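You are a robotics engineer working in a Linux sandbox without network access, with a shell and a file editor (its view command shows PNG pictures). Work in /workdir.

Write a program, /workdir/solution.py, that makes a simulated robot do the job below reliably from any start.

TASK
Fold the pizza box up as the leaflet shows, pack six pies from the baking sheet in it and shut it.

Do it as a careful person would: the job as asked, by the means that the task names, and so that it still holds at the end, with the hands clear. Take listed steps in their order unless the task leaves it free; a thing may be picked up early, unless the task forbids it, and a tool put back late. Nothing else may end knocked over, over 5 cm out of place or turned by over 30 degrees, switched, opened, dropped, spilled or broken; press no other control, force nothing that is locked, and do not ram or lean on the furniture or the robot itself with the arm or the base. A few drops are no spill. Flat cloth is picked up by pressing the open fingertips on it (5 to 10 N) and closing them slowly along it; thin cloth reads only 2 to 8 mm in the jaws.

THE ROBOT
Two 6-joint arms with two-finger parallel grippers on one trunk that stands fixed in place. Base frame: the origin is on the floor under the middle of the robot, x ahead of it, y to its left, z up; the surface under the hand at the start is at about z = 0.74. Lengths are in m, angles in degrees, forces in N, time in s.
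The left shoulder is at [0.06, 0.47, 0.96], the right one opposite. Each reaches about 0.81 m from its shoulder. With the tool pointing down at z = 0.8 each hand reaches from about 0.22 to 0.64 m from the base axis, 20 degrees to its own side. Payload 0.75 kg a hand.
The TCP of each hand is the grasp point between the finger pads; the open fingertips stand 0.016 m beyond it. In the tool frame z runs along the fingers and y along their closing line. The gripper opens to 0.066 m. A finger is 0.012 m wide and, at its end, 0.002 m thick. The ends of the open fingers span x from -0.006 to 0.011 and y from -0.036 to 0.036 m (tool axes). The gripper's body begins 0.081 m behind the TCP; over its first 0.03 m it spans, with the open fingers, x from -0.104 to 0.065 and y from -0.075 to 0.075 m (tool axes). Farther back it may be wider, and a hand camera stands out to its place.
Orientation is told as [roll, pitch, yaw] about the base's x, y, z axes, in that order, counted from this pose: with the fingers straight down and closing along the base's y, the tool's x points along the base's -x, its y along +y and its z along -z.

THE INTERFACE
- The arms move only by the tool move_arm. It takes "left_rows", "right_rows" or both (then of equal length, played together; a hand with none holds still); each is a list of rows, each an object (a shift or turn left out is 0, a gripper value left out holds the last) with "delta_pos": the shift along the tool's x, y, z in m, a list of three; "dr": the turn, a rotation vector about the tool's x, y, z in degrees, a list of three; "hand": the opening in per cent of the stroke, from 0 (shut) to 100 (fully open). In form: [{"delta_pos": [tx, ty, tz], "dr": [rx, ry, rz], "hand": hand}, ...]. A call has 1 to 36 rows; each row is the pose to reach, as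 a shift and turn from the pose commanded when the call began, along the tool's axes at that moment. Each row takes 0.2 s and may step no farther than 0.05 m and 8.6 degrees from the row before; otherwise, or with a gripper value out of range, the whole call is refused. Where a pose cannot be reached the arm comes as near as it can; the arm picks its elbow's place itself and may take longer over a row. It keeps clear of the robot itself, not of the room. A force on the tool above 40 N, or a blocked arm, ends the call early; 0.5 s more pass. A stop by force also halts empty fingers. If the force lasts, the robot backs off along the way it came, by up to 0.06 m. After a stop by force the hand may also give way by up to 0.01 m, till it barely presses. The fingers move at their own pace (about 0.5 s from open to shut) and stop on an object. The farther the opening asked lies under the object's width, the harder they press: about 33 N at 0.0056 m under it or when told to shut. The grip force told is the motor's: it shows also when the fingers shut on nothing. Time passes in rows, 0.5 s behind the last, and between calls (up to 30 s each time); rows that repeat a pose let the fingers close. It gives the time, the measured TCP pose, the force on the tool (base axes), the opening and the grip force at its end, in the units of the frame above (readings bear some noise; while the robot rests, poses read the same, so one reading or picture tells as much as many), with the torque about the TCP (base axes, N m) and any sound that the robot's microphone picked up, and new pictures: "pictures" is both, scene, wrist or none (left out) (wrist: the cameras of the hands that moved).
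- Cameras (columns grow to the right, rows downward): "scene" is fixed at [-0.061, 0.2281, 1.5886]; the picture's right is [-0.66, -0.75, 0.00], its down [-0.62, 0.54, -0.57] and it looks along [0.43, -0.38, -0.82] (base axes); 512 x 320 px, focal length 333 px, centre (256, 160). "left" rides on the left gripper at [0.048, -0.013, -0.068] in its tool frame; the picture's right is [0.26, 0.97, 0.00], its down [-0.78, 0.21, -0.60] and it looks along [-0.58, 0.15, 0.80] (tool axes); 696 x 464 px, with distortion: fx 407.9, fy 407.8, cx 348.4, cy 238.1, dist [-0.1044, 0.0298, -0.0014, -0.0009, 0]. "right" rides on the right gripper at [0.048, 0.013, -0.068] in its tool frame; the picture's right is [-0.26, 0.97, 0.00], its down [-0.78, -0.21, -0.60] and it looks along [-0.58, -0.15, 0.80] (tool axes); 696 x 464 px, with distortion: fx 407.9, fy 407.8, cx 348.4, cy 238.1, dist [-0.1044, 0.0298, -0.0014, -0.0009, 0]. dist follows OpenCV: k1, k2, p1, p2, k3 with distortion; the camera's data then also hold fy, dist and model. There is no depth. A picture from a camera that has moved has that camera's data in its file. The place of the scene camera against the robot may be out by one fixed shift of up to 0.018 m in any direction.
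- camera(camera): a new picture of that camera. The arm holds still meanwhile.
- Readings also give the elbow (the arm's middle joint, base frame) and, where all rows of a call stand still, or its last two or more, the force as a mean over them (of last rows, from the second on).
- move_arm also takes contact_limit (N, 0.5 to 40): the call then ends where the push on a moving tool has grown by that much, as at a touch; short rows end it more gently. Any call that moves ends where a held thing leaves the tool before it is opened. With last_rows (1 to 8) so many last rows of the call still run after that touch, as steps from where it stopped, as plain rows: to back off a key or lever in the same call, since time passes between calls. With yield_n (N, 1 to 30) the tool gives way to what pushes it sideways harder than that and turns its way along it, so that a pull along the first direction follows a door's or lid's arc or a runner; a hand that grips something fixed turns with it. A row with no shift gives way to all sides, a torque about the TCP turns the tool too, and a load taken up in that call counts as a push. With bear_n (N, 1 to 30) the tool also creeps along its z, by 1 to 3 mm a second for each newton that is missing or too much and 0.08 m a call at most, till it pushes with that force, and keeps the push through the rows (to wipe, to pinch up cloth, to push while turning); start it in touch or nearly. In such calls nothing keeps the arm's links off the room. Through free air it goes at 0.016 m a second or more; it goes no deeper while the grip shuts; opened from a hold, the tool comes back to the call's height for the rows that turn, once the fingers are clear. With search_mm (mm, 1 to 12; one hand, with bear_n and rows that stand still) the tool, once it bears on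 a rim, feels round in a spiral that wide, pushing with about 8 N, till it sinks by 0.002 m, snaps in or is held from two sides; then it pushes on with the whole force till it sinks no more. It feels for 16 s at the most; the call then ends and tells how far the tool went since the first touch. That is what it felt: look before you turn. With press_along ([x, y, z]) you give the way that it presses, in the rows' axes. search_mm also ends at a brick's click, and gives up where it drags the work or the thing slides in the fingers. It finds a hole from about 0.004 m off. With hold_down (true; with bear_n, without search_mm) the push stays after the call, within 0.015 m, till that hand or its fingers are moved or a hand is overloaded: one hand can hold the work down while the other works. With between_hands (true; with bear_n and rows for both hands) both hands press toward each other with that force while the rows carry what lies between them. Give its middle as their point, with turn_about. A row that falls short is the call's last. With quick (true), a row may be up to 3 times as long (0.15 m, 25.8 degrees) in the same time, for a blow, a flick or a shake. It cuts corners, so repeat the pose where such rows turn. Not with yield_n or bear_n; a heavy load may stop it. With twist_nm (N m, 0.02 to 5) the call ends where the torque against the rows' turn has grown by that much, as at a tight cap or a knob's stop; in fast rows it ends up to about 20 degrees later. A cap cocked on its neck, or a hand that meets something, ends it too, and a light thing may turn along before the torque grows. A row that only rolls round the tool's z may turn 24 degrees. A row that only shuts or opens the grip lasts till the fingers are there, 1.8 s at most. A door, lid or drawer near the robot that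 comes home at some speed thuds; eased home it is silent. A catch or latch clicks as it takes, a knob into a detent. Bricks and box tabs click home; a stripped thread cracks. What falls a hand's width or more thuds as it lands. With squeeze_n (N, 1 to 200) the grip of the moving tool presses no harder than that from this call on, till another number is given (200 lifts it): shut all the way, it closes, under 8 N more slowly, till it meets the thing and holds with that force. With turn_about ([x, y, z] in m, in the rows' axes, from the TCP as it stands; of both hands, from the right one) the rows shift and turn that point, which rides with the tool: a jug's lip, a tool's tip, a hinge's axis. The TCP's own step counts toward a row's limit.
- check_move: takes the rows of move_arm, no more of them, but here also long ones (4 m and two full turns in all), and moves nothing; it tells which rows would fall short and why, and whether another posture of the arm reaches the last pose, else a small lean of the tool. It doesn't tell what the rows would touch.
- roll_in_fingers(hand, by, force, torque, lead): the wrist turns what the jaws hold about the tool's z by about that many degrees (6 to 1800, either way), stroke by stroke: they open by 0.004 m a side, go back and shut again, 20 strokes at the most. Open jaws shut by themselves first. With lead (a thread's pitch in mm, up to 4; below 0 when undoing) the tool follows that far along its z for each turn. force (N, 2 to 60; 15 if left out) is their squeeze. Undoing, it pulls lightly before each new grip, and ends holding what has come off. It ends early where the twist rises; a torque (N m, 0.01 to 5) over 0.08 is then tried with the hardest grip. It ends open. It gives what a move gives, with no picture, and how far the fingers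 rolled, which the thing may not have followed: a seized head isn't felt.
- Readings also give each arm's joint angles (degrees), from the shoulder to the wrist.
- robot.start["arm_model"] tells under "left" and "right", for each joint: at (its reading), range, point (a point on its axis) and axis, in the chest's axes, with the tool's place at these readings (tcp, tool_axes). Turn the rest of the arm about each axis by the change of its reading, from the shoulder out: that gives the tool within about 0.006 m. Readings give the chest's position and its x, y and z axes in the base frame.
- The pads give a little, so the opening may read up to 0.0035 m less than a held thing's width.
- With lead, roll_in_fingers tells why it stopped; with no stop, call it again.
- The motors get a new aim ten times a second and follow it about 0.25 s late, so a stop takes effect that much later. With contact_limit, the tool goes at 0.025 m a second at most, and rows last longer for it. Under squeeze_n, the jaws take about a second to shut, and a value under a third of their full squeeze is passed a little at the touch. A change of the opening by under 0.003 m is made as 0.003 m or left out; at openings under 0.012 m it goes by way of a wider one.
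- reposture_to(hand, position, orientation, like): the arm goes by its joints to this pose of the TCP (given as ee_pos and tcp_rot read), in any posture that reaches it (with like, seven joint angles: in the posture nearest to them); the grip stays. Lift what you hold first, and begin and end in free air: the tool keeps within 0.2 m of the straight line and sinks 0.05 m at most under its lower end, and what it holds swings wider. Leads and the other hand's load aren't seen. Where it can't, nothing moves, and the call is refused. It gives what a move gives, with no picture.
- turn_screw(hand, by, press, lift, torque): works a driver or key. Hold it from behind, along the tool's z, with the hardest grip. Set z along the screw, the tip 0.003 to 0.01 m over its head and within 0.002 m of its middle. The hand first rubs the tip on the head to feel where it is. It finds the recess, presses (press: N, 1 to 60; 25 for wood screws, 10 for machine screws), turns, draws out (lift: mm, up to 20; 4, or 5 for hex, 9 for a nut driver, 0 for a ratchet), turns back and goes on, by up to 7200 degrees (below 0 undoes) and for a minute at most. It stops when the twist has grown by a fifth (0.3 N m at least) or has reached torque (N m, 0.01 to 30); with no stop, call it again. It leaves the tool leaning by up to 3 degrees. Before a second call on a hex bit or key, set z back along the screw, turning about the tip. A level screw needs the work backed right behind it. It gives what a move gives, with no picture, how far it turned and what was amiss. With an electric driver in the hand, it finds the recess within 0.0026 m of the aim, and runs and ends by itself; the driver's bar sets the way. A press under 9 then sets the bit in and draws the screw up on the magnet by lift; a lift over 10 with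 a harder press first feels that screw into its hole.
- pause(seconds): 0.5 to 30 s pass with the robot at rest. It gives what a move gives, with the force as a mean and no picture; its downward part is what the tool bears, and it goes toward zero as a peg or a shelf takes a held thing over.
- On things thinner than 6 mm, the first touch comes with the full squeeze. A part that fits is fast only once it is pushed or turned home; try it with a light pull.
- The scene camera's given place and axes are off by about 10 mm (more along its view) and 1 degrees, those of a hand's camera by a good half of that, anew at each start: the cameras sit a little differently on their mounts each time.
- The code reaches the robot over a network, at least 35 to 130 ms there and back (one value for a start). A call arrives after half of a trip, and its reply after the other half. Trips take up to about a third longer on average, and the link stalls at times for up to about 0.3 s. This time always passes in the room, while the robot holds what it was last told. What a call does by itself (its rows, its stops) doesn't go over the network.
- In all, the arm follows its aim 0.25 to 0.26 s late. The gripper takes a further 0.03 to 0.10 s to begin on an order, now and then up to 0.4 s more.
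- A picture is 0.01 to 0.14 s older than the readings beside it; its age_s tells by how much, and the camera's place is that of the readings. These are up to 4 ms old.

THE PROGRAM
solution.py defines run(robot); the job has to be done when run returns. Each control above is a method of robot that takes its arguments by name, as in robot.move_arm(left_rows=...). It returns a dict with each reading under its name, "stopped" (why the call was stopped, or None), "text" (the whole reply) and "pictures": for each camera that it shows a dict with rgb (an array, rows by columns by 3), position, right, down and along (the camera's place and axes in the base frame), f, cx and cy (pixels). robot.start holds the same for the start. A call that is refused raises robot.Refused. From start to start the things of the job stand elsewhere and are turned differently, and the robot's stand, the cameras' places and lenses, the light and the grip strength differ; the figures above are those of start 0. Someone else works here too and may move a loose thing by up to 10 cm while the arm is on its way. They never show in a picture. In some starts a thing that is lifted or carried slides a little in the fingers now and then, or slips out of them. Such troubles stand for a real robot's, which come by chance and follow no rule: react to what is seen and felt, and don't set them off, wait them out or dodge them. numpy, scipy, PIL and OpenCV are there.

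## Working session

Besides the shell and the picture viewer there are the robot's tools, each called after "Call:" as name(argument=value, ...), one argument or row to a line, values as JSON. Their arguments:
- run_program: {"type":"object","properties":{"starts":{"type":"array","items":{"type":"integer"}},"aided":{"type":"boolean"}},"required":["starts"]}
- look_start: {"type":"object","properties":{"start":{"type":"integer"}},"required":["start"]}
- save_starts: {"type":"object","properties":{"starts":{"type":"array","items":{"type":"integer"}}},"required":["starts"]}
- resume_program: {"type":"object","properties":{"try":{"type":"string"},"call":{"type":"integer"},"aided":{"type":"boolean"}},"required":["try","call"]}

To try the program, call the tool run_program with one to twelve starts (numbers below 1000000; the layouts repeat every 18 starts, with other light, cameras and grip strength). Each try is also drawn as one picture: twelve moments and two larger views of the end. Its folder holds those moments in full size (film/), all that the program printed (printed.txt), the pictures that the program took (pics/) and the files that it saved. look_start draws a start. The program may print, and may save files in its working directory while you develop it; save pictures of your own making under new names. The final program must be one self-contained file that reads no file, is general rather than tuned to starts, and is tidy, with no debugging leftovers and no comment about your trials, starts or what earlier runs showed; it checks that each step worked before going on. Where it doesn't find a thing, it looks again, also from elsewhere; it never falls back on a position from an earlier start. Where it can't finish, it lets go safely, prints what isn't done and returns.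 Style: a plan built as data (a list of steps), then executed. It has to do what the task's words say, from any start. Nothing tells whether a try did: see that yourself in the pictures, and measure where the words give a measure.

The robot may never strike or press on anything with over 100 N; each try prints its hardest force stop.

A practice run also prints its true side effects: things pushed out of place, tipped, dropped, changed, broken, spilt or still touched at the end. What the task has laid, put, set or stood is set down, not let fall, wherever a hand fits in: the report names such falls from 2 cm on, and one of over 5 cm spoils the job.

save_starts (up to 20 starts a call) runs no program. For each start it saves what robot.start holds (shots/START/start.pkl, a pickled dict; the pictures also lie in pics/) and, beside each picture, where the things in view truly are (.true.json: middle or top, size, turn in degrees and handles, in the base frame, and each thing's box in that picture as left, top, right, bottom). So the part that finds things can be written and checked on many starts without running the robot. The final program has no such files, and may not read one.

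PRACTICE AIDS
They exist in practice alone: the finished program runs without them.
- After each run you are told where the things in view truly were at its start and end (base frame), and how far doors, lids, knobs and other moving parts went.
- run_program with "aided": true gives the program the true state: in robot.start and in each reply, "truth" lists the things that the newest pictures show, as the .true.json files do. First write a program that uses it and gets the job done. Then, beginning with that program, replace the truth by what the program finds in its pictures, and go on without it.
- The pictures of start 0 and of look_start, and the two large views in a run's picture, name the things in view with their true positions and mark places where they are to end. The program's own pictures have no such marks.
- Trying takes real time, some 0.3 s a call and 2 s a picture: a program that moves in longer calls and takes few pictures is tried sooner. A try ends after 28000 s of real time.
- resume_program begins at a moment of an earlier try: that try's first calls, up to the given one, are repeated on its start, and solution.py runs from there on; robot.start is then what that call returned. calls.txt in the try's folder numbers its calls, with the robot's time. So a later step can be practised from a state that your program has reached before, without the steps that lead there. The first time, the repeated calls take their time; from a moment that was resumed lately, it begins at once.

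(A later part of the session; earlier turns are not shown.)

```bash
cd /workdir; cat src/a_arm.py
```

```text
"""Fold a pizza box as its leaflet shows, pack six pies in it and shut it."""
import cv2
import numpy as np
from scipy.ndimage import gaussian_filter1d, map_coordinates, minimum_filter1d
from scipy.optimize import least_squares
from scipy.spatial.transform import Rotation as Rot

# ------------------------------------------------------------------ geometry
# Lengths are in mm, angles in degrees, forces in N; poses are 4 x 4 matrices.

X, Y, Z = np.eye(3)
inv, norm = np.linalg.inv, np.linalg.norm


def rot(axis, degrees):
    t = np.radians(degrees)
    k = np.array([[0, -axis[2], axis[1]], [axis[2], 0, -axis[0]], [-axis[1], axis[0], 0]])
    return np.eye(3) + np.sin(t) * k + (1 - np.cos(t)) * k @ k


def pose(rotation=None, place=(0, 0, 0)):
    T = np.eye(4)
    T[:3, 3] = place
    if rotation is not None:
        T[:3, :3] = rotation
    return T


def shift(x=0., y=0., z=0.):
    return pose(place=(x, y, z))


def turn(axis, degrees):
    return pose(rot(axis, degrees))


def about(point, axis, degrees):
    return shift(*point) @ turn(axis, degrees) @ shift(*-point)


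def ramp(count):
    return np.arange(1, count + 1) / count


def rotvec(rotation):
    return Rot.from_matrix(rotation[:3, :3]).as_rotvec(degrees=True)


def twist(v):
    return pose(Rot.from_rotvec(v[:3], degrees=True).as_matrix(), v[3:])


def carry(T, points):
    return np.asarray(points, float) @ T[:3, :3].T + T[:3, 3]


def between(A, B, t):
    turned = Rot.from_rotvec(t * rotvec(A[:3, :3].T @ B[:3, :3]), degrees=True).as_matrix()
    return pose(A[:3, :3] @ turned, A[:3, 3] + t * (B[:3, 3] - A[:3, 3]))


def apart(A, B):
    return norm(A[:3, 3] - B[:3, 3]), norm(rotvec(A[:3, :3].T @ B[:3, :3]))


def yaw_of(T):
    return np.degrees(np.arctan2(T[1, 0], T[0, 0]))


def wrap(degrees):
    return (degrees + 180) % 360 - 180


def unit(v):
    return v / np.maximum(norm(v, axis=-1, keepdims=True), 1e-9)


class Trouble(Exception):
    """A step did not come out as it should."""


# ------------------------------------------------------------------ the arms

DOWN = pose(np.diag([-1., 1, -1]))      # fingers down, closing along y, camera looking along +x
TIP = shift(3.5, 0, 16)                 # the point between the fingertips, in the tool frame
STROKE = 66.
STILL = (np.eye(4), None)               # a step that moves neither hand nor fingers
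JOINTS = [0, 1, 3, 4, 5, 6]
STIFFNESS = np.array([2.5, 4.6, 3.8, .9, 1.4, .2])      # N m per degree


def hand_at(x, y, z, yaw=0., pitch=0., roll=0.):
    return shift(x, y, z) @ turn(Z, yaw) @ turn(Y, pitch) @ turn(X, roll) @ DOWN


class Arm:
    """One arm. Poses are those of the point between its fingertips."""

    def __init__(self, robot, side):
        self.robot, self.side = robot, side
        model, chest = robot.start['arm_model'][side], np.array([0, 0, 960.])
        self.axes = unit(np.array(model['axis'], float)[JOINTS])
        self.points = np.array(model['point'])[JOINTS] * 1000 + chest
        self.at = np.array(model['at'])[JOINTS]
        self.range = np.array(model['range'])[JOINTS]
        tool = Rot.from_matrix(np.array(model['tool_axes']).T).as_matrix()
        self.tip = pose(tool, np.array(model['tcp']) * 1000 + chest) @ TIP
        self.offsets = np.zeros(6)      # true joint angles less their readings
        self.read(robot.start)
        shot = robot.start['pictures'][side]
        lens = Rot.from_matrix(np.c_[shot['right'], shot['down'], shot['along']]).as_matrix()
        self.mount = inv(self.pose) @ pose(lens, np.array(shot['position']) * 1000)     # camera on the hand
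        self.white = np.ones(3)         # how this camera sees grey
        self.command, self.aim = self.q.copy(), self.q.copy()
        self.sense, self.bias, self.lead = np.zeros(6), np.zeros(6), np.zeros(6)
        self.band = np.array([.16, .7, .4, .12, .25, .14])      # dead band of each joint
        self.doubt = np.array([np.diag([.09, (.3 * b) ** 2]) for b in self.band])

    def forward(self, q, jacobian=False):
        R, t, points, axes = np.eye(3), np.zeros(3), [], []
        for axis, point, angle in zip(self.axes, self.points, q - self.at):
            points.append(R @ point + t)
            axes.append(R @ axis)
            r = rot(axis, angle)
            t, R = t + R @ (point - r @ point), R @ r
        T = pose(R, t) @ self.tip
        if not jacobian:
            return T
        return T, np.r_[np.cross(axes, T[:3, 3] - np.array(points)).T / 1000, np.array(axes).T]

    def inverse(self, T, q):
        for _ in range(40):
            U, J = self.forward(q, True)
            error = np.r_[(T[:3, 3] - U[:3, 3]) / 1000, np.radians(rotvec(T[:3, :3] @ U[:3, :3].T))]
            if abs(error).max() < 1e-5:
                break
            step = np.degrees(np.linalg.solve(J.T @ J + 1e-5 * np.eye(6), J.T @ error))
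            q = q + step * min(1, 20 / abs(step).max())
        return q

    def posture(self, T):
        """The elbow-up joint angles for a pose, or None where it is out of reach."""
        mirror = 1 if self.side == 'right' else -1
        waist = np.degrees(np.arctan2(*(T[:2, 3] - self.points[0, :2])[::-1]))
        q = self.inverse(T, np.array([mirror * waist, 20, 90, 0, 70, mirror * wrap(waist - yaw_of(T @ DOWN))]))
        read = q - self.offsets
        free = (read > self.range[:, 0] + 3).all() and (read < self.range[:, 1] - 3).all() and q[2] > 24
        return q if free and apart(self.forward(q), T)[0] < .5 else None

    def read(self, reply):
        side = self.side
        tool = Rot.from_euler('xyz', reply[side + '_tcp_rot'], degrees=True).as_matrix() @ DOWN[:3, :3]
        T = pose(tool, np.array(reply[side + '_ee_pos']) * 1000) @ TIP
        self.q = self.inverse(T, np.array(reply[side + '_joint angles'])[JOINTS])
        self.width, self.grip = reply[side + '_gripper_width'] * 1000, reply[side + '_grip_force']
        self.force, self.reply = np.array(reply[side + '_force']), reply
        self.short = 'out of reach' in reply.get('text', '')
        if reply.get('stopped'):
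            self.lead = np.zeros(6)

    @property
    def pose(self):
        return self.forward(self.q + self.offsets)

    @property
    def goal(self):
        return self.forward(self.aim + self.offsets)

    def send(self, commands, widths, **options):
        """Play joint commands as rows. False if the robot stopped on the way."""
        for first in range(0, len(commands), 36):
            back, rows = TIP @ inv(self.forward(self.command)), []
            for q, width in zip(commands[first:first + 36], widths[first:first + 36]):
                D = back @ self.forward(q) @ inv(TIP)
                rows.append({'delta_pos': (D[:3, 3] / 1000).tolist(), 'dr': rotvec(D).tolist()})
                if width is not None:
                    rows[-1]['hand'] = float(np.clip(100 * width / STROKE, 0, 100))
            self.read(self.robot.move_arm(**{self.side + '_rows': rows}, **options))
            self.command = q
            if self.reply['stopped'] or self.short:
                self.command, self.aim = self.q.copy(), self.q.copy()
                return False
        return True

    def follow(self, stops, step=25., angle=6., **options):
        """Go through stops (pose, opening, force that the fingertips exert), allowing for give and friction."""
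        A, commands, widths = self.goal, [], []
        for T, width, force in stops:
            far, turned = apart(A, T)
            count = int(max(far / step, turned / angle)) + 1
            for i in range(count):
                q = self.inverse(between(A, T, (i + 1) / count), self.aim + self.offsets) - self.offsets
                self.sense = np.clip(self.sense + (q - self.aim) / .06, -1, 1)
                self.aim = q
                give = 0 if force is None else self.forward(q, True)[1][:len(force)].T @ force / STIFFNESS
                command = q + self.bias + self.band * self.sense + give
                before = commands[-1] if commands else self.command
                far, turned = apart(self.forward(before) @ inv(TIP), self.forward(command) @ inv(TIP))
                parts = int(max(far / 45, turned / 8)) + 1
                commands += [before + (command - before) * (k + 1) / parts for k in range(parts)]
                widths += [width] * parts
            A = T
        return self.send(commands, widths, **options)

    def travel(self, poses, width=None, **options):
        """Go through poses in free air, and learn the joints' lag from where the arm comes to rest."""
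        self.aim, start = self.q.copy(), self.q.copy()
        if not self.follow([(T, width, None) for T in poses], **options):
            return False
        for j in range(6):
            far = min(abs(self.aim[j] - start[j]), 20)
            self.doubt[j] += np.diag([.0009 + .0006 * far, .0002 * far * self.band[j]])
            if abs(self.sense[j]) == 1:
                h = np.array([1, self.sense[j]])
                gain = self.doubt[j] @ h / (h @ self.doubt[j] @ h + (.06 + .005 * far) ** 2)
                change = gain * np.clip(self.aim[j] - self.q[j], -1.5, 1.5)
                self.bias[j] = np.clip(self.bias[j] + change[0], -1.5, 1.5)
                self.band[j] = np.clip(self.band[j] + change[1], .05, 1.3)
                self.doubt[j] -= np.outer(gain, h @ self.doubt[j])
        return True

    def settle(self, T, width=None, within=2., **options):
        for _ in range(5):
            if not self.travel([T], width, **options):
                return False
            far, turned = apart(self.pose, T)
            if far < within and turned < within * .4:
                break
        return True

    def swing(self, T):
        """Go by the joints to a pose in free air; this also makes the commanded pose known exactly."""
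        q = self.posture(T)
        if q is None:
            raise Trouble('a pose is out of reach')
        q = q - self.offsets
        T = self.forward(q) @ inv(TIP)
        angles = Rot.from_matrix((T @ DOWN)[:3, :3]).as_euler('xyz', degrees=True)
        for _ in range(3):
            self.read(self.robot.reposture_to(hand=self.side, position=(T[:3, 3] / 1000).tolist(),
                                              orientation=angles.tolist(), like=np.insert(q, 2, 0).tolist()))
            if not self.reply['stopped']:
                self.command, self.aim, self.sense, self.lead = q, self.q.copy(), np.zeros(6), np.zeros(6)
                return
        raise Trouble('the arm is blocked')

    def nudge(self, steps, **options):
        """Play steps (motion in the room, opening) from wherever the arm is told to be, also in contact."""
        tool, rows = self.pose @ inv(TIP), []
        for motion, width in steps:
            D = inv(tool) @ motion @ tool
            rows.append({'delta_pos': (D[:3, 3] / 1000).tolist(), 'dr': rotvec(D).tolist()})
            if width is not None:
                rows[-1]['hand'] = float(np.clip(100 * width / STROKE, 0, 100))
        self.read(self.robot.move_arm(**{self.side + '_rows': rows}, **options))
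        return not self.reply['stopped']

    def leading(self, load, steps, axes):
        """Add to steps what the soft joints need for the fingertips to exert that load without straying."""
        J = self.forward(self.q, True)[1]
        lead = J @ (J[:3].T @ load / STIFFNESS) * np.r_[[1000 * np.radians(1)] * 3, 1, 1, 1]
        change, self.lead, tips = (lead - self.lead) * axes, lead, self.pose[:3, 3]
        parts = np.minimum(np.arange(1, len(steps) + 1) / 3, 1)[:, None] * np.roll(change, 3)
        return [(shift(*tips) @ twist(part) @ shift(*-tips) @ motion, width) for part, (motion, width) in zip(parts, steps)]

    def bear(self, force, steps, side=np.zeros(3), **options):
        """Play steps while the hand keeps pressing down, and sideways with that force."""
        return self.nudge(self.leading(side - force * Z, steps, [1, 1, 0, 1, 1, 1]), bear_n=force, hold_down=True,
                          press_along=(-self.pose[2, :3]).tolist(), **options)

    def press(self, force, side=np.zeros(3)):
        """Come to bear with that force in stages, as the arm overshoots where it is stiff."""
        for stage in np.linspace(5, force, int(force / 6) + 1):
            self.bear(stage, [STILL] * 4, side * stage / force)

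    def pivot(self, force, sign, axis, degrees, width=None):
        """Keep one fingertip pressed on its spot while the hand turns about it and the jaws go to a width."""
        goal = rot(axis, degrees) @ self.pose[:3, :3]
        for _ in range(3):
            degrees = rotvec(goal @ self.pose[:3, :3].T) @ axis
            tip, way, change = self.finger(sign), -sign * self.pose[:3, 1], 0 if width is None else width - self.width
            share = .5 + .2 * abs(way[2]) * -np.sign(change)     # a leaning hand must not lift the fingertip
            steps = [(about(tip, axis, degrees * t) @ shift(*way * change * share * t), width and self.width + change * t)
                     for t in ramp(int(max(abs(degrees) / 3.5, abs(change) / 3.2)) + 1)]
            if self.bear(force, steps + steps[-1:], squeeze_n=200):
                return
            self.bear(.6 * force, [STILL] * 3)

    def ease(self, steps):
        """Stop pressing in the course of these steps."""
        self.nudge(self.leading(np.zeros(3), steps, 1), squeeze_n=200)

    def rise(self, height, width=None, **options):
        count = int(height / 22) + 1
        self.nudge([(shift(z=height * (i + 1) / count), width) for i in range(count)], **options)

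    def finger(self, sign):
        """Where the tip of one finger is."""
        return carry(self.pose, [0, sign * self.width / 2, 0])

    def shoot(self, width=STROKE):
        self.nudge([(shift(), width)], pictures='wrist', squeeze_n=200)
        return self.reply['pictures'][self.side]
```

```bash
cd /workdir; cat src/b_box.py
```

```text
# ------------------------------------------------------------------ the box
# Box frame: on the table under the middle of the base, x to the far side, y to the front.

def mirrored(half):
    return half + [(-x, y) for x, y in half[::-1]]


def box_panels():
    """name: (parent, way outward, distance of the crease, outline in the flat blank)"""
    panels = {
        'base': (None, Y, 0, mirrored([(101.6, 106.6), (101.6, -106.6)])),
        'front': ('base', Y, 106.6, mirrored([(102, 157.7), (102, 106.6)])),
        'top': ('front', Y, 157.7, mirrored([(98, 164.6), (98, 157.7)])),
        'lip': ('top', Y, 164.6, mirrored([(95, 212), (98, 164.6)])),
        'back': ('base', -Y, 106.6, mirrored([(102, -106.6), (102, -157.3)])),
        'lid': ('back', -Y, 157.3, mirrored([(97, -157.3), (97, -360.2)])),
        'flap': ('lid', -Y, 360.2, mirrored([(92, -360.2), (81, -402.5)]))}
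    side = [(101.6, 103.3), (152.5, 103.3), (152.5, -103.3), (101.6, -103.3)]
    ear = [(104.5, 161), (141.5, 161), (150.8, 141), (150.8, 103.3), (104.5, 103.3)]
    wing = [(97, -164), (115, -174), (129, -190), (140.5, -211), (140.5, -337.5), (97, -352.5)]
    for name, s in (('far', 1), ('near', -1)):
        panels[name + ' side'] = ('base', s * X, 101.6, np.array(side) * [s, 1])
        panels[name + ' front ear'] = (name + ' side', Y, 103.3, np.array(ear) * [s, 1])
        panels[name + ' back ear'] = (name + ' side', -Y, 103.3, np.array(ear) * [s, -1])
        panels[name + ' wing'] = ('lid', s * X, 97, np.array(wing) * [s, 1])
    return panels


class Panel:
    """A stiff piece of the card, with points along its cut edges and along its crease."""

    def __init__(self, parent, out, at, outline):
        self.parent, self.out, self.at, self.axis = parent, out, at, np.cross(out, Z)
        corners = np.c_[outline, np.zeros(len(outline))]
        self.corners, self.length = corners, (corners @ out).max() - at
        ends = np.roll(corners, -1, 0)
        self.normals = unit(np.cross(ends - corners, Z))
        self.normals *= np.sign(((corners - corners.mean(0)) * self.normals).sum(1))[:, None]
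        crease = (corners @ self.axis)[abs(corners @ out - at) < .1] if parent else [0]
        self.middle = out * at + self.axis * np.mean(crease)
        spots = np.arange(min(crease) + 8, max(crease) - 7, 11)[:, None] * self.axis + out * at
        self.marks = spots + 1.5 * Z if self.length > 10 else []
        rim = [(a + (b - a) * t, n) for a, b, n in zip(corners, ends, self.normals)
               for t in np.linspace(0, 1, int(norm(b - a) / 7) + 1)[1:-1]]
        self.rim, self.outward = np.array(rim).transpose(1, 0, 2)

    def holds(self, points, margin=0.):
        return ((points @ self.normals.T - (self.corners * self.normals).sum(1)) < margin).all(-1)


PANELS = {name: Panel(*data) for name, data in box_panels().items()}
PANELS['base'].marks = np.array([(s * x, 99.8, .5) for s in (1, -1) for x in range(43, 70, 6)])     # the slots
RIM, BACKED, MARK, FOLD = range(4)      # a cut edge against the room, one against card, a dark line, an inner corner
PLACE = ['x', 'y', 'z', 'roll', 'pitch', 'yaw']
for _name, _panel in PANELS.items():
    _joined = np.any([other.holds(_panel.rim + .5 * _panel.outward) for other in PANELS.values()], 0)
    _panel.rim, _panel.outward = _panel.rim[~_joined], _panel.outward[~_joined]


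def flat_box(x, y, yaw, z=740.):
    return dict(dict.fromkeys(PLACE + list(PANELS)[1:], 0.), x=x, y=y, z=z, yaw=yaw)


def box_pose(box):
    return pose(rot(Z, box['yaw']) @ rot(Y, box['pitch']) @ rot(X, box['roll']), (box['x'], box['y'], box['z']))


def frames(box):
    """For each panel the map from the flat blank (z from the card's middle) to the room."""
    result = {'base': box_pose(box) @ shift(z=1.5)}
    for name, panel in PANELS.items():
        if panel.parent:
            R, point = rot(panel.axis, box[name]), panel.out * panel.at
            result[name] = result[panel.parent] @ pose(R, point - R @ point)
    return result


# ------------------------------------------------------------------ seeing

def sample(image, pixels, order=1, outside=0.):
    return map_coordinates(image, [pixels[..., 1], pixels[..., 0]], order=order, cval=outside)


def finger_corners(width, height):
    """Corners of the two fingers, so far above their tips, in the hand's frame."""
    xs, ys = (-5 - .338 * height, 4.9 + .208 * height), (.09 * height, 1.9 + .426 * height)
    return np.array([[(x, s * (width / 2 + y), -height) for x in xs for y in ys] for s in (1, -1)])


def clipped(polygon, near=25.):
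    """What lies in front of the camera of a polygon in its frame."""
    if polygon[:, 2].min() > near:
        return polygon
    result = []
    for a, b in zip(polygon, np.roll(polygon, -1, 0)):
        if a[2] > near:
            result.append(a)
        if (a[2] > near) != (b[2] > near):
            result.append(a + (b - a) * (near - a[2]) / (b[2] - a[2]))
    return np.array(result)


class View:
    """A hand camera's picture without distortion, sorted into card, pie, background and hidden."""

    def __init__(self, arm, shot):
        self.arm, self.q, self.width = arm, arm.q.copy(), arm.width
        self.K = np.array([[shot['f'], 0, shot['cx']], [0, shot.get('fy', shot['f']), shot['cy']], [0, 0, 1.]])
        rgb = cv2.undistort(shot['rgb'], self.K, np.array(shot.get('dist', np.zeros(5)), float))
        self.rgb = rgb.astype(np.float32)
        self.grey = self.rgb.mean(2)
        soft = cv2.GaussianBlur(self.rgb, (0, 0), 1.)
        bright = soft.max(2)
        grain = cv2.blur(abs(self.grey - cv2.GaussianBlur(self.grey, (0, 0), 3)), (15, 15))
        table = ((grain > .03 * (cv2.blur(self.grey, (15, 15)) + 30)) & (bright > 60)
                 & (soft[..., 0] - soft[..., 2] < .2 * (soft[..., 0] + soft[..., 2] + 20)))
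        if table.mean() > .08:
            arm.white = np.median(soft[table], 0) / np.median(soft[table], 0).mean()
        R, G, B = np.moveaxis(soft / arm.white, 2, 0).astype(np.float32)
        self.brown = np.minimum(G - B, .75 * (R - B))
        tint = self.brown / (G + B + 20)
        self.pie = cv2.morphologyEx(((tint > .36) & (R > G)).astype(np.uint8), cv2.MORPH_OPEN, np.ones((5, 5)))
        self.card = (tint > .085) & (R > G) & (bright > 35)
        level = np.median(bright[self.card]) if self.card.sum() > 100 else 150
        dark = ((bright < .42 * level) & (tint < .085)).astype(np.uint8)
        hidden = cv2.morphologyEx(dark, cv2.MORPH_OPEN, np.ones((15, 15))) | self.pie
        for finger in np.concatenate([finger_corners(self.width, h) for h in (0, 55)], 1):
            outline = cv2.convexHull(self.pixels(carry(inv(arm.mount), finger)).astype(np.int32))
            cv2.fillConvexPoly(hidden, outline, 1)
        self.hidden = cv2.dilate(hidden, np.ones((9, 9)))
        votes = np.where(self.hidden, 0, np.where(self.card, 1., -1.)).astype(np.float32)
        self.votes = cv2.resize(votes, None, fx=.25, fy=.25, interpolation=cv2.INTER_AREA)
        self.locate()

    def locate(self):
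        self.pose = self.arm.forward(self.q + self.arm.offsets) @ self.arm.mount
        self.back = inv(self.pose)

    def pixels(self, points):
        return (points / np.maximum(points[..., 2:], 1)) @ self.K[:2].T

    def project(self, points):
        return self.pixels(carry(self.back, points))

    def onto(self, pixels, height):
        """Where the rays through pixels meet the level plane at that height."""
        rays = np.c_[pixels, np.ones(len(pixels))] @ (self.pose[:3, :3] @ inv(self.K)).T
        return self.pose[:3, 3] + rays * (height - self.pose[2, 3]) / np.minimum(rays[:, 2:], -1e-3)

    def overlap(self, box):
        """How well the box's silhouette covers the card in the picture: 1 at best."""
        mask = np.zeros(self.votes.shape, np.uint8)
        for name, F in frames(box).items():
            polygon = clipped(carry(self.back @ F, PANELS[name].corners))
            if len(polygon):
                cv2.fillConvexPoly(mask, np.round(self.pixels(polygon) * 4 - 6).astype(np.int32), 1, shift=4)
        return self.votes[mask > 0].sum() / (self.votes.clip(0).sum() + 1)

    def edges(self, box):
        """The box's lines in view: their panels, points in the blank, pixels, normals and kinds."""
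        F, eye, parts = frames(box), self.pose[:3, 3], []
        for name, panel in PANELS.items():
            spot = carry(inv(F[name]), eye)
            face = np.sign(spot[2]) * np.where(((spot - panel.rim) * panel.outward).sum(1, keepdims=True) > 0, -1.5, 1.5)
            parts.append((name, panel.rim + face * Z, panel.outward, panel.outward * 3 + 2 * face * Z, RIM))
            if spot[2] > 0 and len(panel.marks):
                across = np.tile(panel.out, (len(panel.marks), 1))
                if name == 'base' or abs(box[name]) < 20 and name != 'lip':
                    parts.append((name, panel.marks, across, across, MARK))
                elif 20 <= box[name] < 110 and spot[2] > 50 and carry(inv(F[panel.parent]), eye)[2] > 50:
                    parts.append((name, panel.marks + (across + .7 * Z) * box[name] / 65, across, across, FOLD))
        names, kinds = (np.concatenate([[part[k]] * len(part[1]) for part in parts]) for k in (0, 4))
        flat = np.vstack([part[1] for part in parts])
        points = np.vstack([carry(F[part[0]], part[1]) for part in parts])
        ways = np.vstack([np.cross(part[2], Z) @ F[part[0]][:3, :3].T for part in parts])
        across = unit(np.cross(ways, points - eye))
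        across *= np.sign((np.vstack([part[3] @ F[part[0]][:3, :3].T for part in parts]) * across).sum(1))[:, None]
        seen = carry(self.back, points)[:, 2] > 40
        for name, panel in PANELS.items():
            start, end = carry(inv(F[name]), eye), carry(inv(F[name]), points + 2.5 * across)
            t = start[2] / np.where(start[2] == end[:, 2], 1e-9, start[2] - end[:, 2])
            hit = (t > 0) & panel.holds(start + (end - start) * t[:, None], 1.) & (names != name)
            seen &= ~(hit & (t < 1))
            kinds[hit & (kinds == RIM)] = BACKED
        pixels = self.project(points)
        normals = unit(self.project(points + ways) - pixels)[:, ::-1] * [1, -1]
        normals *= np.sign(((self.project(points + across) - pixels) * normals).sum(1, keepdims=True))
        seen &= sample(self.hidden, pixels, 0, 1) == 0
        return names[seen], flat[seen], pixels[seen], normals[seen], kinds[seen]

    def matches(self, box, reach):
        """Pair the box's lines with lines in the picture within so many pixels of them."""
        names, flat, pixels, normals, kinds = self.edges(box)
        steps = np.arange(-reach - 4, reach + 4.1, .5)
        spots = (pixels[:, None, None] + steps[:, None, None] * normals[:, None, None]
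                 + np.arange(-3, 4, 2)[:, None] * (normals[:, ::-1] * [1, -1])[:, None, None])
        free = sample(self.hidden, spots[:, :, 1], 0, 1) == 0
        brown, grey = sample(self.brown, spots).mean(2), np.log(sample(self.grey, spots).mean(2) + 10)
        fall = -gaussian_filter1d(brown, 2.5, axis=1, order=1) / (brown.max(1, keepdims=True, initial=0) + 8)
        ridge = gaussian_filter1d(grey, 4, axis=1, order=2)
        step = abs(gaussian_filter1d(grey, 3, axis=1, order=1))
        signal = np.select([kinds[:, None] == kind for kind in (RIM, MARK, FOLD)], [fall / .03, ridge / .0012, step / .012])
        signal = np.where(minimum_filter1d(free, 13, axis=1), signal, 0)
        rows, best = np.arange(len(pixels)), signal[:, 7:-7].argmax(1) + 7
        before, peak, after = (signal[rows, best + k] for k in (-1, 0, 1))
        sought = (kinds != BACKED) & free[:, len(steps) // 2 - 8:len(steps) // 2 + 9].all(1)
        found = sought & (peak > 1) & (peak >= before) & (peak >= after) & (np.minimum(before, after) > 0)
        off = steps[best] + .25 * (before - after) / np.minimum(before + after - 2 * peak, -1e-9)
        return names[found], flat[found], (pixels + off[:, None] * normals)[found], normals[found], sought.sum()


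def climb(views, box, spread, fine=.06):
    """Shift and bend the box, within about spread, till its silhouette covers the card best."""
    def score(b):
        return sum(view.overlap(b) for view in views) - 2e-4 * sum(((b[k] - box[k]) / s) ** 2 for k, s in spread.items())
    best, top, step = box, score(box), 1.
    while step > fine:
        before = top
        for key, size in spread.items():
            for sign in (1, -1):
                trial = dict(best, **{key: best[key] + sign * step * size})
                value = score(trial)
                if value > top:
                    best, top = trial, value
                    break
        step *= 1 if top > before + 1e-4 else .5
    return best


def fit(views, box, prior, spread, reaches=(12, 6, 3, 3)):
    """Lay the box's edges on those in the pictures. Gives the box, the share that fits and the covariance."""
    keys, sizes = list(spread), np.array(list(spread.values()))
    middle = np.array([prior[k] for k in keys])
    for reach in reaches:
        pairs = [view.matches(box, reach) for view in views]

        def misses(values):
            F, result = frames(dict(box, **dict(zip(keys, values)))), []
            for view, (names, flat, pixels, normals, _) in zip(views, pairs):
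                points = flat.copy()
                for name in set(names):
                    points[names == name] = carry(F[name], flat[names == name])
                result.append(((view.project(points) - pixels) * normals).sum(1))
            return np.concatenate(result)

        def residuals(values):
            scale = max(reach / 4, .8)
            far = misses(values) / scale
            return np.r_[np.sign(far) * np.sqrt(np.log1p(far ** 2)) * .7, (values - middle) / sizes]

        result = least_squares(residuals, [box[k] for k in keys], x_scale=sizes, max_nfev=12)
        box = dict(box, **dict(zip(keys, result.x)))
    share = (abs(misses(result.x)) < 1.8).sum() / (sum(pair[4] for pair in pairs) + 5)
    return box, share, inv(result.jac.T @ result.jac)


def search(view, box, xs, ys, yaws):
    """The places on a grid where the box covers the card best."""
    trials = [dict(box, x=x, y=y, yaw=yaw) for x in xs for y in ys for yaw in yaws]
    return sorted(trials, key=view.overlap)[:-4:-1]
```

```bash
cd /workdir; cat src/c_cal.py; cat src/d_job.py
```

```text
# ------------------------------------------------------------------ calibration

PARK = {'left': hand_at(300, 330, 980), 'right': hand_at(300, -620, 980)}
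SURVEY = {'right': [(320, -330, 1050, 90, 30, -20), (280, -545, 970, 100, -10, -30), (360, -585, 950, 105, -10, -20),
                    (370, -150, 1020, -20, 30, 5), (340, -130, 1010, -20, -10, -20), (300, -130, 975, -85, 15, 25),
                    (315, -130, 940, -90, -5, 20)],
          'left': [(345, 20, 1000, -125, 20, 25), (335, 150, 905, -95, -10, 25), (275, -45, 960, -95, 5, 30),
                   (395, 140, 935, -75, 0, -35), (340, 85, 905, -50, -30, -35), (355, 50, 1060, 0, 30, -35)]}
LOOSE = dict(x=25, y=25, z=12, roll=2.5, pitch=2.5, yaw=4)


def finger_lines(width):
    """Points on the edges that outline the fingers for their camera, and a second point along each edge."""
    points = [(start + (end - start) * t, start + (end - start) * (t + .01))
              for low, high in zip(finger_corners(width, 0), finger_corners(width, 26))
              for start, end, ts in ((low[0], high[0], np.linspace(.08, 1, 10)), (low[3], high[3], np.linspace(.08, .7, 8)),
                                     (low[0], low[2], np.linspace(.2, 1, 6)))
              for t in ts]
    return np.array(points).transpose(1, 0, 2)


def finger_misses(view, mount, pixels, normals):
    return ((view.pixels(carry(inv(mount), finger_lines(view.width)[0])) - pixels) * normals).sum(1)


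def find_fingers(views):
    """Set the camera's mount by the fingers' outline, and give that outline: pixels and normals."""
    view, arm = views[0], views[0].arm
    grey = np.mean([v.grey for v in views], 0)
    points, ahead = finger_lines(view.width)
    inside = np.repeat([[-3.5, s * (view.width / 2 + 3), -12] for s in (1, -1)], len(points) // 2, 0)

    def outline(mount):
        pixels, further, inner = (view.pixels(carry(inv(mount), p)) for p in (points, ahead, inside))
        normals = unit(further - pixels)[:, ::-1] * [1, -1]
        return pixels, normals * np.sign(((pixels - inner) * normals).sum(1))[:, None]

    grid = np.stack(np.meshgrid(np.arange(-16., 17), np.arange(-16., 17), np.arange(-21, 22, 1.5)), -1).reshape(-1, 3)
    pixels, normals = view.pixels(carry(inv(arm.mount), points) - grid[:, None]), outline(arm.mount)[1]
    soft = np.log(cv2.GaussianBlur(grey, (0, 0), 2) + 20)
    contrast = np.minimum(sample(soft, pixels + 4 * normals, 0) - sample(soft, pixels - 4 * normals, 0), .6)
    given, change = arm.mount, np.r_[0, 0, 0, grid[contrast.mean(1).argmax()]]
    for reach in (12, 6, 3):
        pixels, normals = outline(given @ twist(change))
        steps = np.arange(-reach - 3, reach + 3.1, .25)
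        profile = sample(cv2.GaussianBlur(grey, (0, 0), .7), pixels[:, None] + steps[:, None] * normals[:, None]) + 30
        rise = gaussian_filter1d(profile, 4, axis=1, order=1) / gaussian_filter1d(profile, 16, axis=1) ** .5
        pixels = pixels + steps[12 + rise[:, 12:-12].argmax(1), None] * normals
        change = least_squares(lambda c: np.r_[finger_misses(view, given @ twist(c), pixels, normals),
                                               c / [1, 1, 1, 15, 15, 15]], change, loss='soft_l1').x
    arm.mount = given @ twist(change)
    return pixels, normals


def calibrate(series):
    """Find the joints' offsets and the cameras' mounts from pictures of the flat blank. Gives the blank, or None."""
    arms, sights = [views[0].arm for views in series], []
    outlines = [find_fingers(views) for views in series]
    box = flat_box(380, -280, 0)
    grid = np.arange(-160, 161, 32), np.arange(-224, 225, 32), np.arange(-40, 41, 8)
    for view in sum(series, []):
        view.locate()
        starts = search(view, box, box['x'] + grid[0], box['y'] + grid[1], box['yaw'] + grid[2])
        rough = max((climb([view], start, LOOSE) for start in starts), key=view.overlap)
        seen, share, doubt = fit([view], rough, rough, LOOSE)
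        if share > .55:
            lever = np.eye(6)
            lever[:3, 3:] = np.cross(np.eye(3), box_pose(seen)[:3, 3] - carry(view.pose, 250 * Z)).T * np.radians(1)
            doubt = doubt + lever @ np.diag([1.2] * 3 + [.25] * 3) ** 2 @ lever.T
            sights.append((view, box_pose(seen), inv(np.linalg.cholesky(doubt))))
            box = flat_box(seen['x'], seen['y'], seen['yaw'])
            grid = np.arange(-48, 49, 24), np.arange(-48, 49, 24), np.arange(-8, 9, 8)

    def unpack(values):
        return ({arm: (values[12 * i:12 * i + 6], arm.mount @ twist(values[12 * i + 6:12 * i + 12]))
                 for i, arm in enumerate(arms)}, flat_box(*values[-4:]))

    def misses(values):
        settings, blank = unpack(values)
        for view, seen, weight in sights:
            offsets, mount = settings[view.arm]
            due = view.pose @ inv(view.arm.forward(view.q + offsets) @ mount) @ box_pose(blank)
            yield weight @ np.r_[due[:3, 3] - seen[:3, 3], rotvec(due @ inv(seen))]

    def residuals(values):
        settings = unpack(values)[0]
        fingers = [finger_misses(views[0], settings[views[0].arm][1], *outline) / 2
                   for views, outline in zip(series, outlines)]
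        prior = values[:-4] / np.tile([3] * 6 + [.6] * 3 + [3] * 3, len(arms))
        return np.concatenate([*misses(values), *fingers, prior, [(values[-1] - 740) / 8]])

    values = least_squares(residuals, np.r_[np.zeros(12 * len(arms)), box['x'], box['y'], box['yaw'], 740],
                           loss='soft_l1', f_scale=1.5).x
    good = [sight[0].arm for sight, miss in zip(sights, misses(values)) if norm(miss) < 6]
    print('calibration', np.array([norm(miss) for miss in misses(values)]), values)     # DEV
    if any(good.count(views[0].arm) < len(views) - 2 for views in series):
        return None
    settings, box = unpack(values)
    for arm in arms:
        arm.offsets, arm.mount = settings[arm]
    return box


# ------------------------------------------------------------------ the job

ON_TABLE = dict(z=1.5, roll=.3, pitch=.3)
CREASES = {     # where a flap is pinched along its crease, and the way the camera looks meanwhile
    'far side': (60, Y), 'near side': (70, Y), 'lip': (0, X), 'top': (0, X), 'front': (0, X), 'flap': (0, X), 'far wing': (0, -Y), 'near wing': (0, -Y)}

ROLL = [    # the inner fingertip out from the front crease and its height, the opening, the push, and how far the box slides
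    (6, 70, 60, 1, 2), (-32, 56, 60, 2, 32), (-32, 52, 60, 6, 32), (-32, 42, 56, 10, 30), (-37, 27, 46, 6, 28),
    (-32, 17, 35, 3, 28), (-25, 11, 27, 2, 28)]


def astride(C, sign, inset, height, lean, width=STROKE):
    """The hand with one fingertip so far short of C's origin, and the other one out along C's x."""
    return C @ shift(-inset, 0, height) @ turn(Y, -lean) @ shift(width / 2) @ turn(Z, 90 * sign) @ DOWN


class Job:
    def __init__(self, robot):
        self.robot, self.left, self.right = robot, Arm(robot, 'left'), Arm(robot, 'right')
        self.box = self.table = None
        self.slips = dict.fromkeys(CREASES, 0)

    # -------------------------------------------------------------- looking

    def survey(self):
        """Find the blank, and with it how the arms and their cameras truly stand."""
        self.left.swing(PARK['left'])
        for _ in range(3):
            series = []
            for arm in (self.right, self.left):
                series.append([])
                for place in SURVEY[arm.side]:
                    arm.swing(hand_at(*place))
                    series[-1].append(View(arm, arm.shoot()))
                arm.swing(PARK[arm.side])
            self.box = calibrate(series)
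            if self.box:
                self.table = self.box['z']
                return
        raise Trouble('the blank was not found')

    def locate(self, views, hinges):
        """Fit the box to the pictures, starting from what is known. Gives the share of its lines that fit, and the box."""
        known = dict(self.box, z=self.table, roll=0, pitch=0)
        hinges = {**{name: 8 for name in list(PANELS)[1:] if abs(known[name]) > 8}, **hinges}
        spread, results = dict(x=10, y=10, yaw=3, **hinges), []
        rough = climb(views, known, spread)
        for start in [rough] + [climb(views, dict(rough, x=rough['x'] + x, y=rough['y'] + y), dict(spread, x=1, y=1))
                                for x, y in ((0, 8), (0, -8), (8, 0), (-8, 0))]:
            box, share, _ = fit(views, start, start, dict(spread, **ON_TABLE))
            results.append((share + 2 * np.mean([view.overlap(box) for view in views]), share, box))
        _, share, box = max(results, key=lambda result: result[0])
        return share, dict(box, **{name: max(box[name], 0.) for name in hinges if 'ear' not in name})

    def look(self, arm, T, hinges={}):
        """Bring the box's place and its angles up to date with a picture from T."""
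        arm.swing(T)
        view = View(arm, arm.shoot())
        share, self.box = self.locate([view], hinges)
        report(self, view, self.box, share, hinges)     # DEV

    def level(self):
        return box_pose(dict(self.box, z=self.table, roll=0, pitch=0))

    def overview(self, end, hinges={}):
        """Look along the box toward its front (end 1) or its back (-1)."""
        self.look(self.right, self.level() @ hand_at(0, -20 * end, 165, 90 * end), hinges)

    def crease(self, name, along=0.):
        """A frame on the table under a crease of a panel lying flat: x points out over the flap."""
        panel = PANELS[name]
        F = frames(dict(self.box, z=self.table, roll=0, pitch=0))[panel.parent]
        out = F[:3, :3] @ panel.out
        return shift(*carry(F, panel.middle + along * panel.axis - 1.5 * Z)) @ turn(Z, np.degrees(np.arctan2(out[1], out[0])))

    def edge(self, name):
        """How far out and how high the end of a flap stands from its crease."""
        if name == 'front':
            return self.profile(name, 'top', 1.5) + [1.5, -1.5]
        end = 'lip' if name == 'top' else name
        return self.profile(name, end, PANELS[end].length, 0) - [0, 1.5]

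    def profile(self, crease, name, along, face=-1.5, **angles):
        """How far out from a crease and how high a point of a panel is, so far along its outer face."""
        panel, F = PANELS[name], frames(dict(self.box, z=self.table, roll=0, pitch=0, **angles))[name]
        return carry(inv(self.crease(crease)) @ F, panel.middle + panel.out * along + face * Z)[[0, 2]]

    # -------------------------------------------------------------- folding with one hand

    def over(self, name, height, lean=0., inset=7., width=STROKE):
        """The right hand open above a flap, one fingertip inside the crease; and which finger that is."""
        along, way = CREASES[name]
        C = self.crease(name, along)
        sign = np.sign(C[:3, 1] @ box_pose(self.box)[:3, :3] @ way)
        return astride(C, sign, inset, height, lean, width), sign

    def inspect(self, name, spread=4):
        self.look(self.right, self.over(name, 125)[0], {name: spread})

    def bent(self, name, angle, held=False):
        """Note that a crease has been bent that far: it keeps about six tenths of it."""
        self.box[name] = max(self.box[name], .6 * angle - 9 * (not held))

    def pry(self, name):
        """Hold the card down inside the crease, pinch the flap's end lightly, and roll the hand over the fingertip."""
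        arm, C, sign = self.right, self.crease(name), self.over(name, 0)[1]
        (out, high), axis, inward, start = self.edge(name), C[:3, 1], -C[:3, 0], self.box[name]
        lean, roll = -1.7 if high < 6 else 0, min(52, 86 - start)
        squeeze, give = {'top': (5, 8), 'front': (16, 0)}.get(name, (10, 0))    # a harder pinch would break the top's other crease
        squeeze += min(1.5 * self.slips[name], 4.5)
        clear = max(out + 4, self.profile(name, 'lip', 47)[0] - 3 if name == 'front' else 0)
        inset = min(9, STROKE - clear)
        width, shut = inset + clear, inset + out - 18
        arm.travel([self.over(name, height, lean, inset - aside, width)[0]
                    for height, aside in ((110, 5), (60, 5), (22, 2))], width)
        arm.settle(self.over(name, 6, lean, inset, width)[0], width, step=8, within=1.5)
        arm.press(21, 3 * inward)
        show(self, name, 'press')     # DEV
        arm.bear(21, [(shift(*(clear - out) / 2 * min(t, 1) * inward), shut) for t in 2 * ramp(8)], 3 * inward,
                 squeeze_n=squeeze + .5)
        show(self, name, 'close')     # DEV
        for before, after, more in ((0, 22, 0), (22, 38, 1), (38, roll, 1)):
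            steps = [(about(arm.finger(sign), axis, (before - after) * t), None) for t in ramp(int(after - before) // 4 + 1)]
            if not arm.bear(21 + 3 * more, steps, 3 * inward, squeeze_n=squeeze + 2 * more):
                break
            if VERBOSE > 100: show(self, name, 'r')     # DEV
            if arm.width < shut + 2 and start < 12:
                self.slips[name] += 1
                break
            self.bent(name, start + after - give)
        else:
            if start > 9:
                arm.read(self.robot.pause(seconds=10))
                self.bent(name, start + roll - give, True)
        show(self, name, 'roll')     # DEV
        spare = STROKE - arm.width
        away = 10 * Z - sign * spare / 2 * arm.pose[:3, 1]
        arm.ease([(shift(*away * t), arm.width + spare * t) for t in ramp(6)])
        show(self, name, 'free')     # DEV
        arm.rise(100, STROKE)

    def overbend(self, name, goal):
        """Hold the card down well inside the crease, and push the flap over with the other finger. True at the goal."""
        arm, C, sign = self.right, self.crease(name), self.over(name, 0)[1]
        out, lean = self.edge(name)[0], 42
        inset = min(STROKE - out - 5, .86 * norm(self.edge(name)))
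        width, angle = min(inset + out + 8, STROKE), min(goal, 75 + 2 * inset)
        arm.travel([self.over(name, height, 0, inset, width)[0] for height in (100, 60, 22)], width)
        arm.settle(self.over(name, 6, 2, inset, width)[0], width, step=8)
        arm.press(17)
        show(self, name, 'press')     # DEV
        arm.pivot(17, sign, -C[:3, 1], 10, inset + 6)
        arm.pivot(17, sign, -C[:3, 1], lean - 12)
        show(self, name, 'lean')     # DEV
        for _ in range(4):
            out, _, high = carry(inv(C), arm.finger(-sign)) - 1.5 * Z
            slant = np.radians(180 - angle - 9 * (name == 'top'))
            gap = (out * np.sin(slant) + high * np.cos(slant) - 1.5) / np.sin(slant + np.radians(lean))
            if gap < 1.5 or arm.width < 12:
                break
            arm.pivot(17, sign, Z, 0, max(arm.width - np.clip(gap, 3.2, 13), 8))
            show(self, name, 'over')     # DEV
        arm.read(self.robot.pause(seconds=12))
        self.bent(name, angle, True)
        arm.pivot(17, sign, Z, 0, inset + 12)
        arm.pivot(17, sign, C[:3, 1], lean - 8)
        show(self, name, 'back')     # DEV
        arm.ease([(shift(z=8 * t), None) for t in ramp(3)])
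        arm.rise(90)
        return angle > goal - 3

    def raise_flap(self, name, angle):
        """Bend a flap up from flat and on to that angle, from which it springs back."""
        for _ in range(10):
            self.inspect(name)
            if self.box[name] < 41:
                self.pry(name)
            elif self.overbend(name, angle):
                return
        raise Trouble(f'the {name} does not stay up')

    def gripping(self, name, point, lift=0.):
        """The right hand coming down on a standing panel, its fingertips at a point of it."""
        F = frames(self.box)[name]
        across = F[:3, 2]
        down = unit(across * across[2] - Z)
        T = pose(np.c_[np.cross(across, down), across, down], carry(F, point) - lift * down)
        return T if T[1, 0] < 0 else T @ turn(Z, 180)

    def square(self, name):
        """Set a side upright between the fingers."""
        arm, spot = self.right, np.array([120 * np.sign(PANELS[name].middle[0]), 40, 0])
        out, self.box[name] = self.crease(name)[:3, 0], 94
        arm.swing(shift(*8 * out) @ self.gripping(name, spot, 90))
        arm.travel([shift(*8 * out) @ self.gripping(name, spot, lift) for lift in (70, 0)], 40)
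        arm.travel([self.gripping(name, spot)] * 4, 0, squeeze_n=200)
        show(self, name, 'square')     # DEV
        arm.nudge([(shift(), 24)] * 3)
        arm.rise(70)
        self.box[name] = 88
        show(self, name, 'free')     # DEV

    def move_box(self, x, y, yaw):
        """Take the box by its far side and set it square at that place."""
        arm = self.right
        for _ in range(3):
            if np.hypot(self.box['x'] - x, self.box['y'] - y) < 10 and abs(self.box['yaw'] - yaw) < 3:
                return
            spot = (128, -40, 0)
            arm.travel([self.gripping('far side', spot, 60), self.gripping('far side', spot)], 44)
            arm.nudge([(shift(), 0)] * 4, squeeze_n=200)
            goal = dict(self.box, x=x, y=y, yaw=yaw)
            motion = box_pose(goal) @ inv(box_pose(self.box))
            arm.travel([motion @ arm.pose], step=15, angle=3)
            self.box = goal
            arm.nudge([(shift(), 30)] * 3)
            arm.rise(70)
            self.inspect('far side')
        raise Trouble('the box does not move to its place')

    def fold_ear(self, name):
        """Hold the base down with one fingertip in the corner, and sweep the ear in with the other finger."""
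        arm, panel = self.right, PANELS[name]
        sx, sy = np.sign(panel.middle[:2])
        self.overview(sy)
        for _ in range(3):
            C = self.level() @ shift(87 * sx - 3 * (sx < 0), 86 * sy) @ turn(Z, 90 * sy - 47 * sx * sy)
            arm.travel([astride(C, -sy, 0, height, 3) for height in (110, 55, 22)], STROKE)
            arm.settle(astride(C, -sy, 0, 6, 3), STROKE, step=8)
            arm.press(19)
            show(self, name, 'press')     # DEV
            for angle, width in ((17, 52), (30, 34), (43, 20), (0, 8)):
                arm.pivot(19, -sy, sx * sy * Z, angle, width)
            show(self, name, 'turn')     # DEV
            arm.read(self.robot.pause(seconds=10))
            arm.pivot(19, -sy, Z, 0, 50)
            show(self, name, 'open')     # DEV
            inward = self.level()[:3, :3] @ [-20 * sx, -3 * sy, 0]     # clear of the side, which would cling to the finger
            arm.ease([(shift(z=12 * t), None) for t in ramp(3)] + [(shift(*12 * Z + inward * t), None) for t in ramp(3)])
            arm.rise(100)
            self.box[name] = 72
            self.overview(sy, {name: 8})
            if self.box[name] > 55:
                return
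        raise Trouble(f'the {name} does not stay in')

    def roll_over(self):
        """Draw the wall upright by its inner wall, press that over the ears, and pinch both till the tabs click."""
        arm, C, sign = self.right, self.crease('front'), self.over('front', 0)[1]

        def stop(out, high, width, force, slide):
            return astride(C, sign, slide - out, high, 0, width), width, -force * Z

        out, high = self.profile('front', 'lip', 30)
        before = np.array([out + 4, high + 8, 60, 0, 0])
        arm.travel([stop(*before + [8, 40, 0, 0, 0])[0]], 60)
        arm.settle(stop(*before)[0])
        for after in np.array(ROLL):
            arm.follow([stop(*before + (after - before) * t) for t in ramp(8)], step=5, squeeze_n=200)
            show(self, 'front', 'roll')     # DEV
            before = after
        arm.nudge([(shift(), 0)] * 5)
        show(self, 'front', 'shut')     # DEV
```

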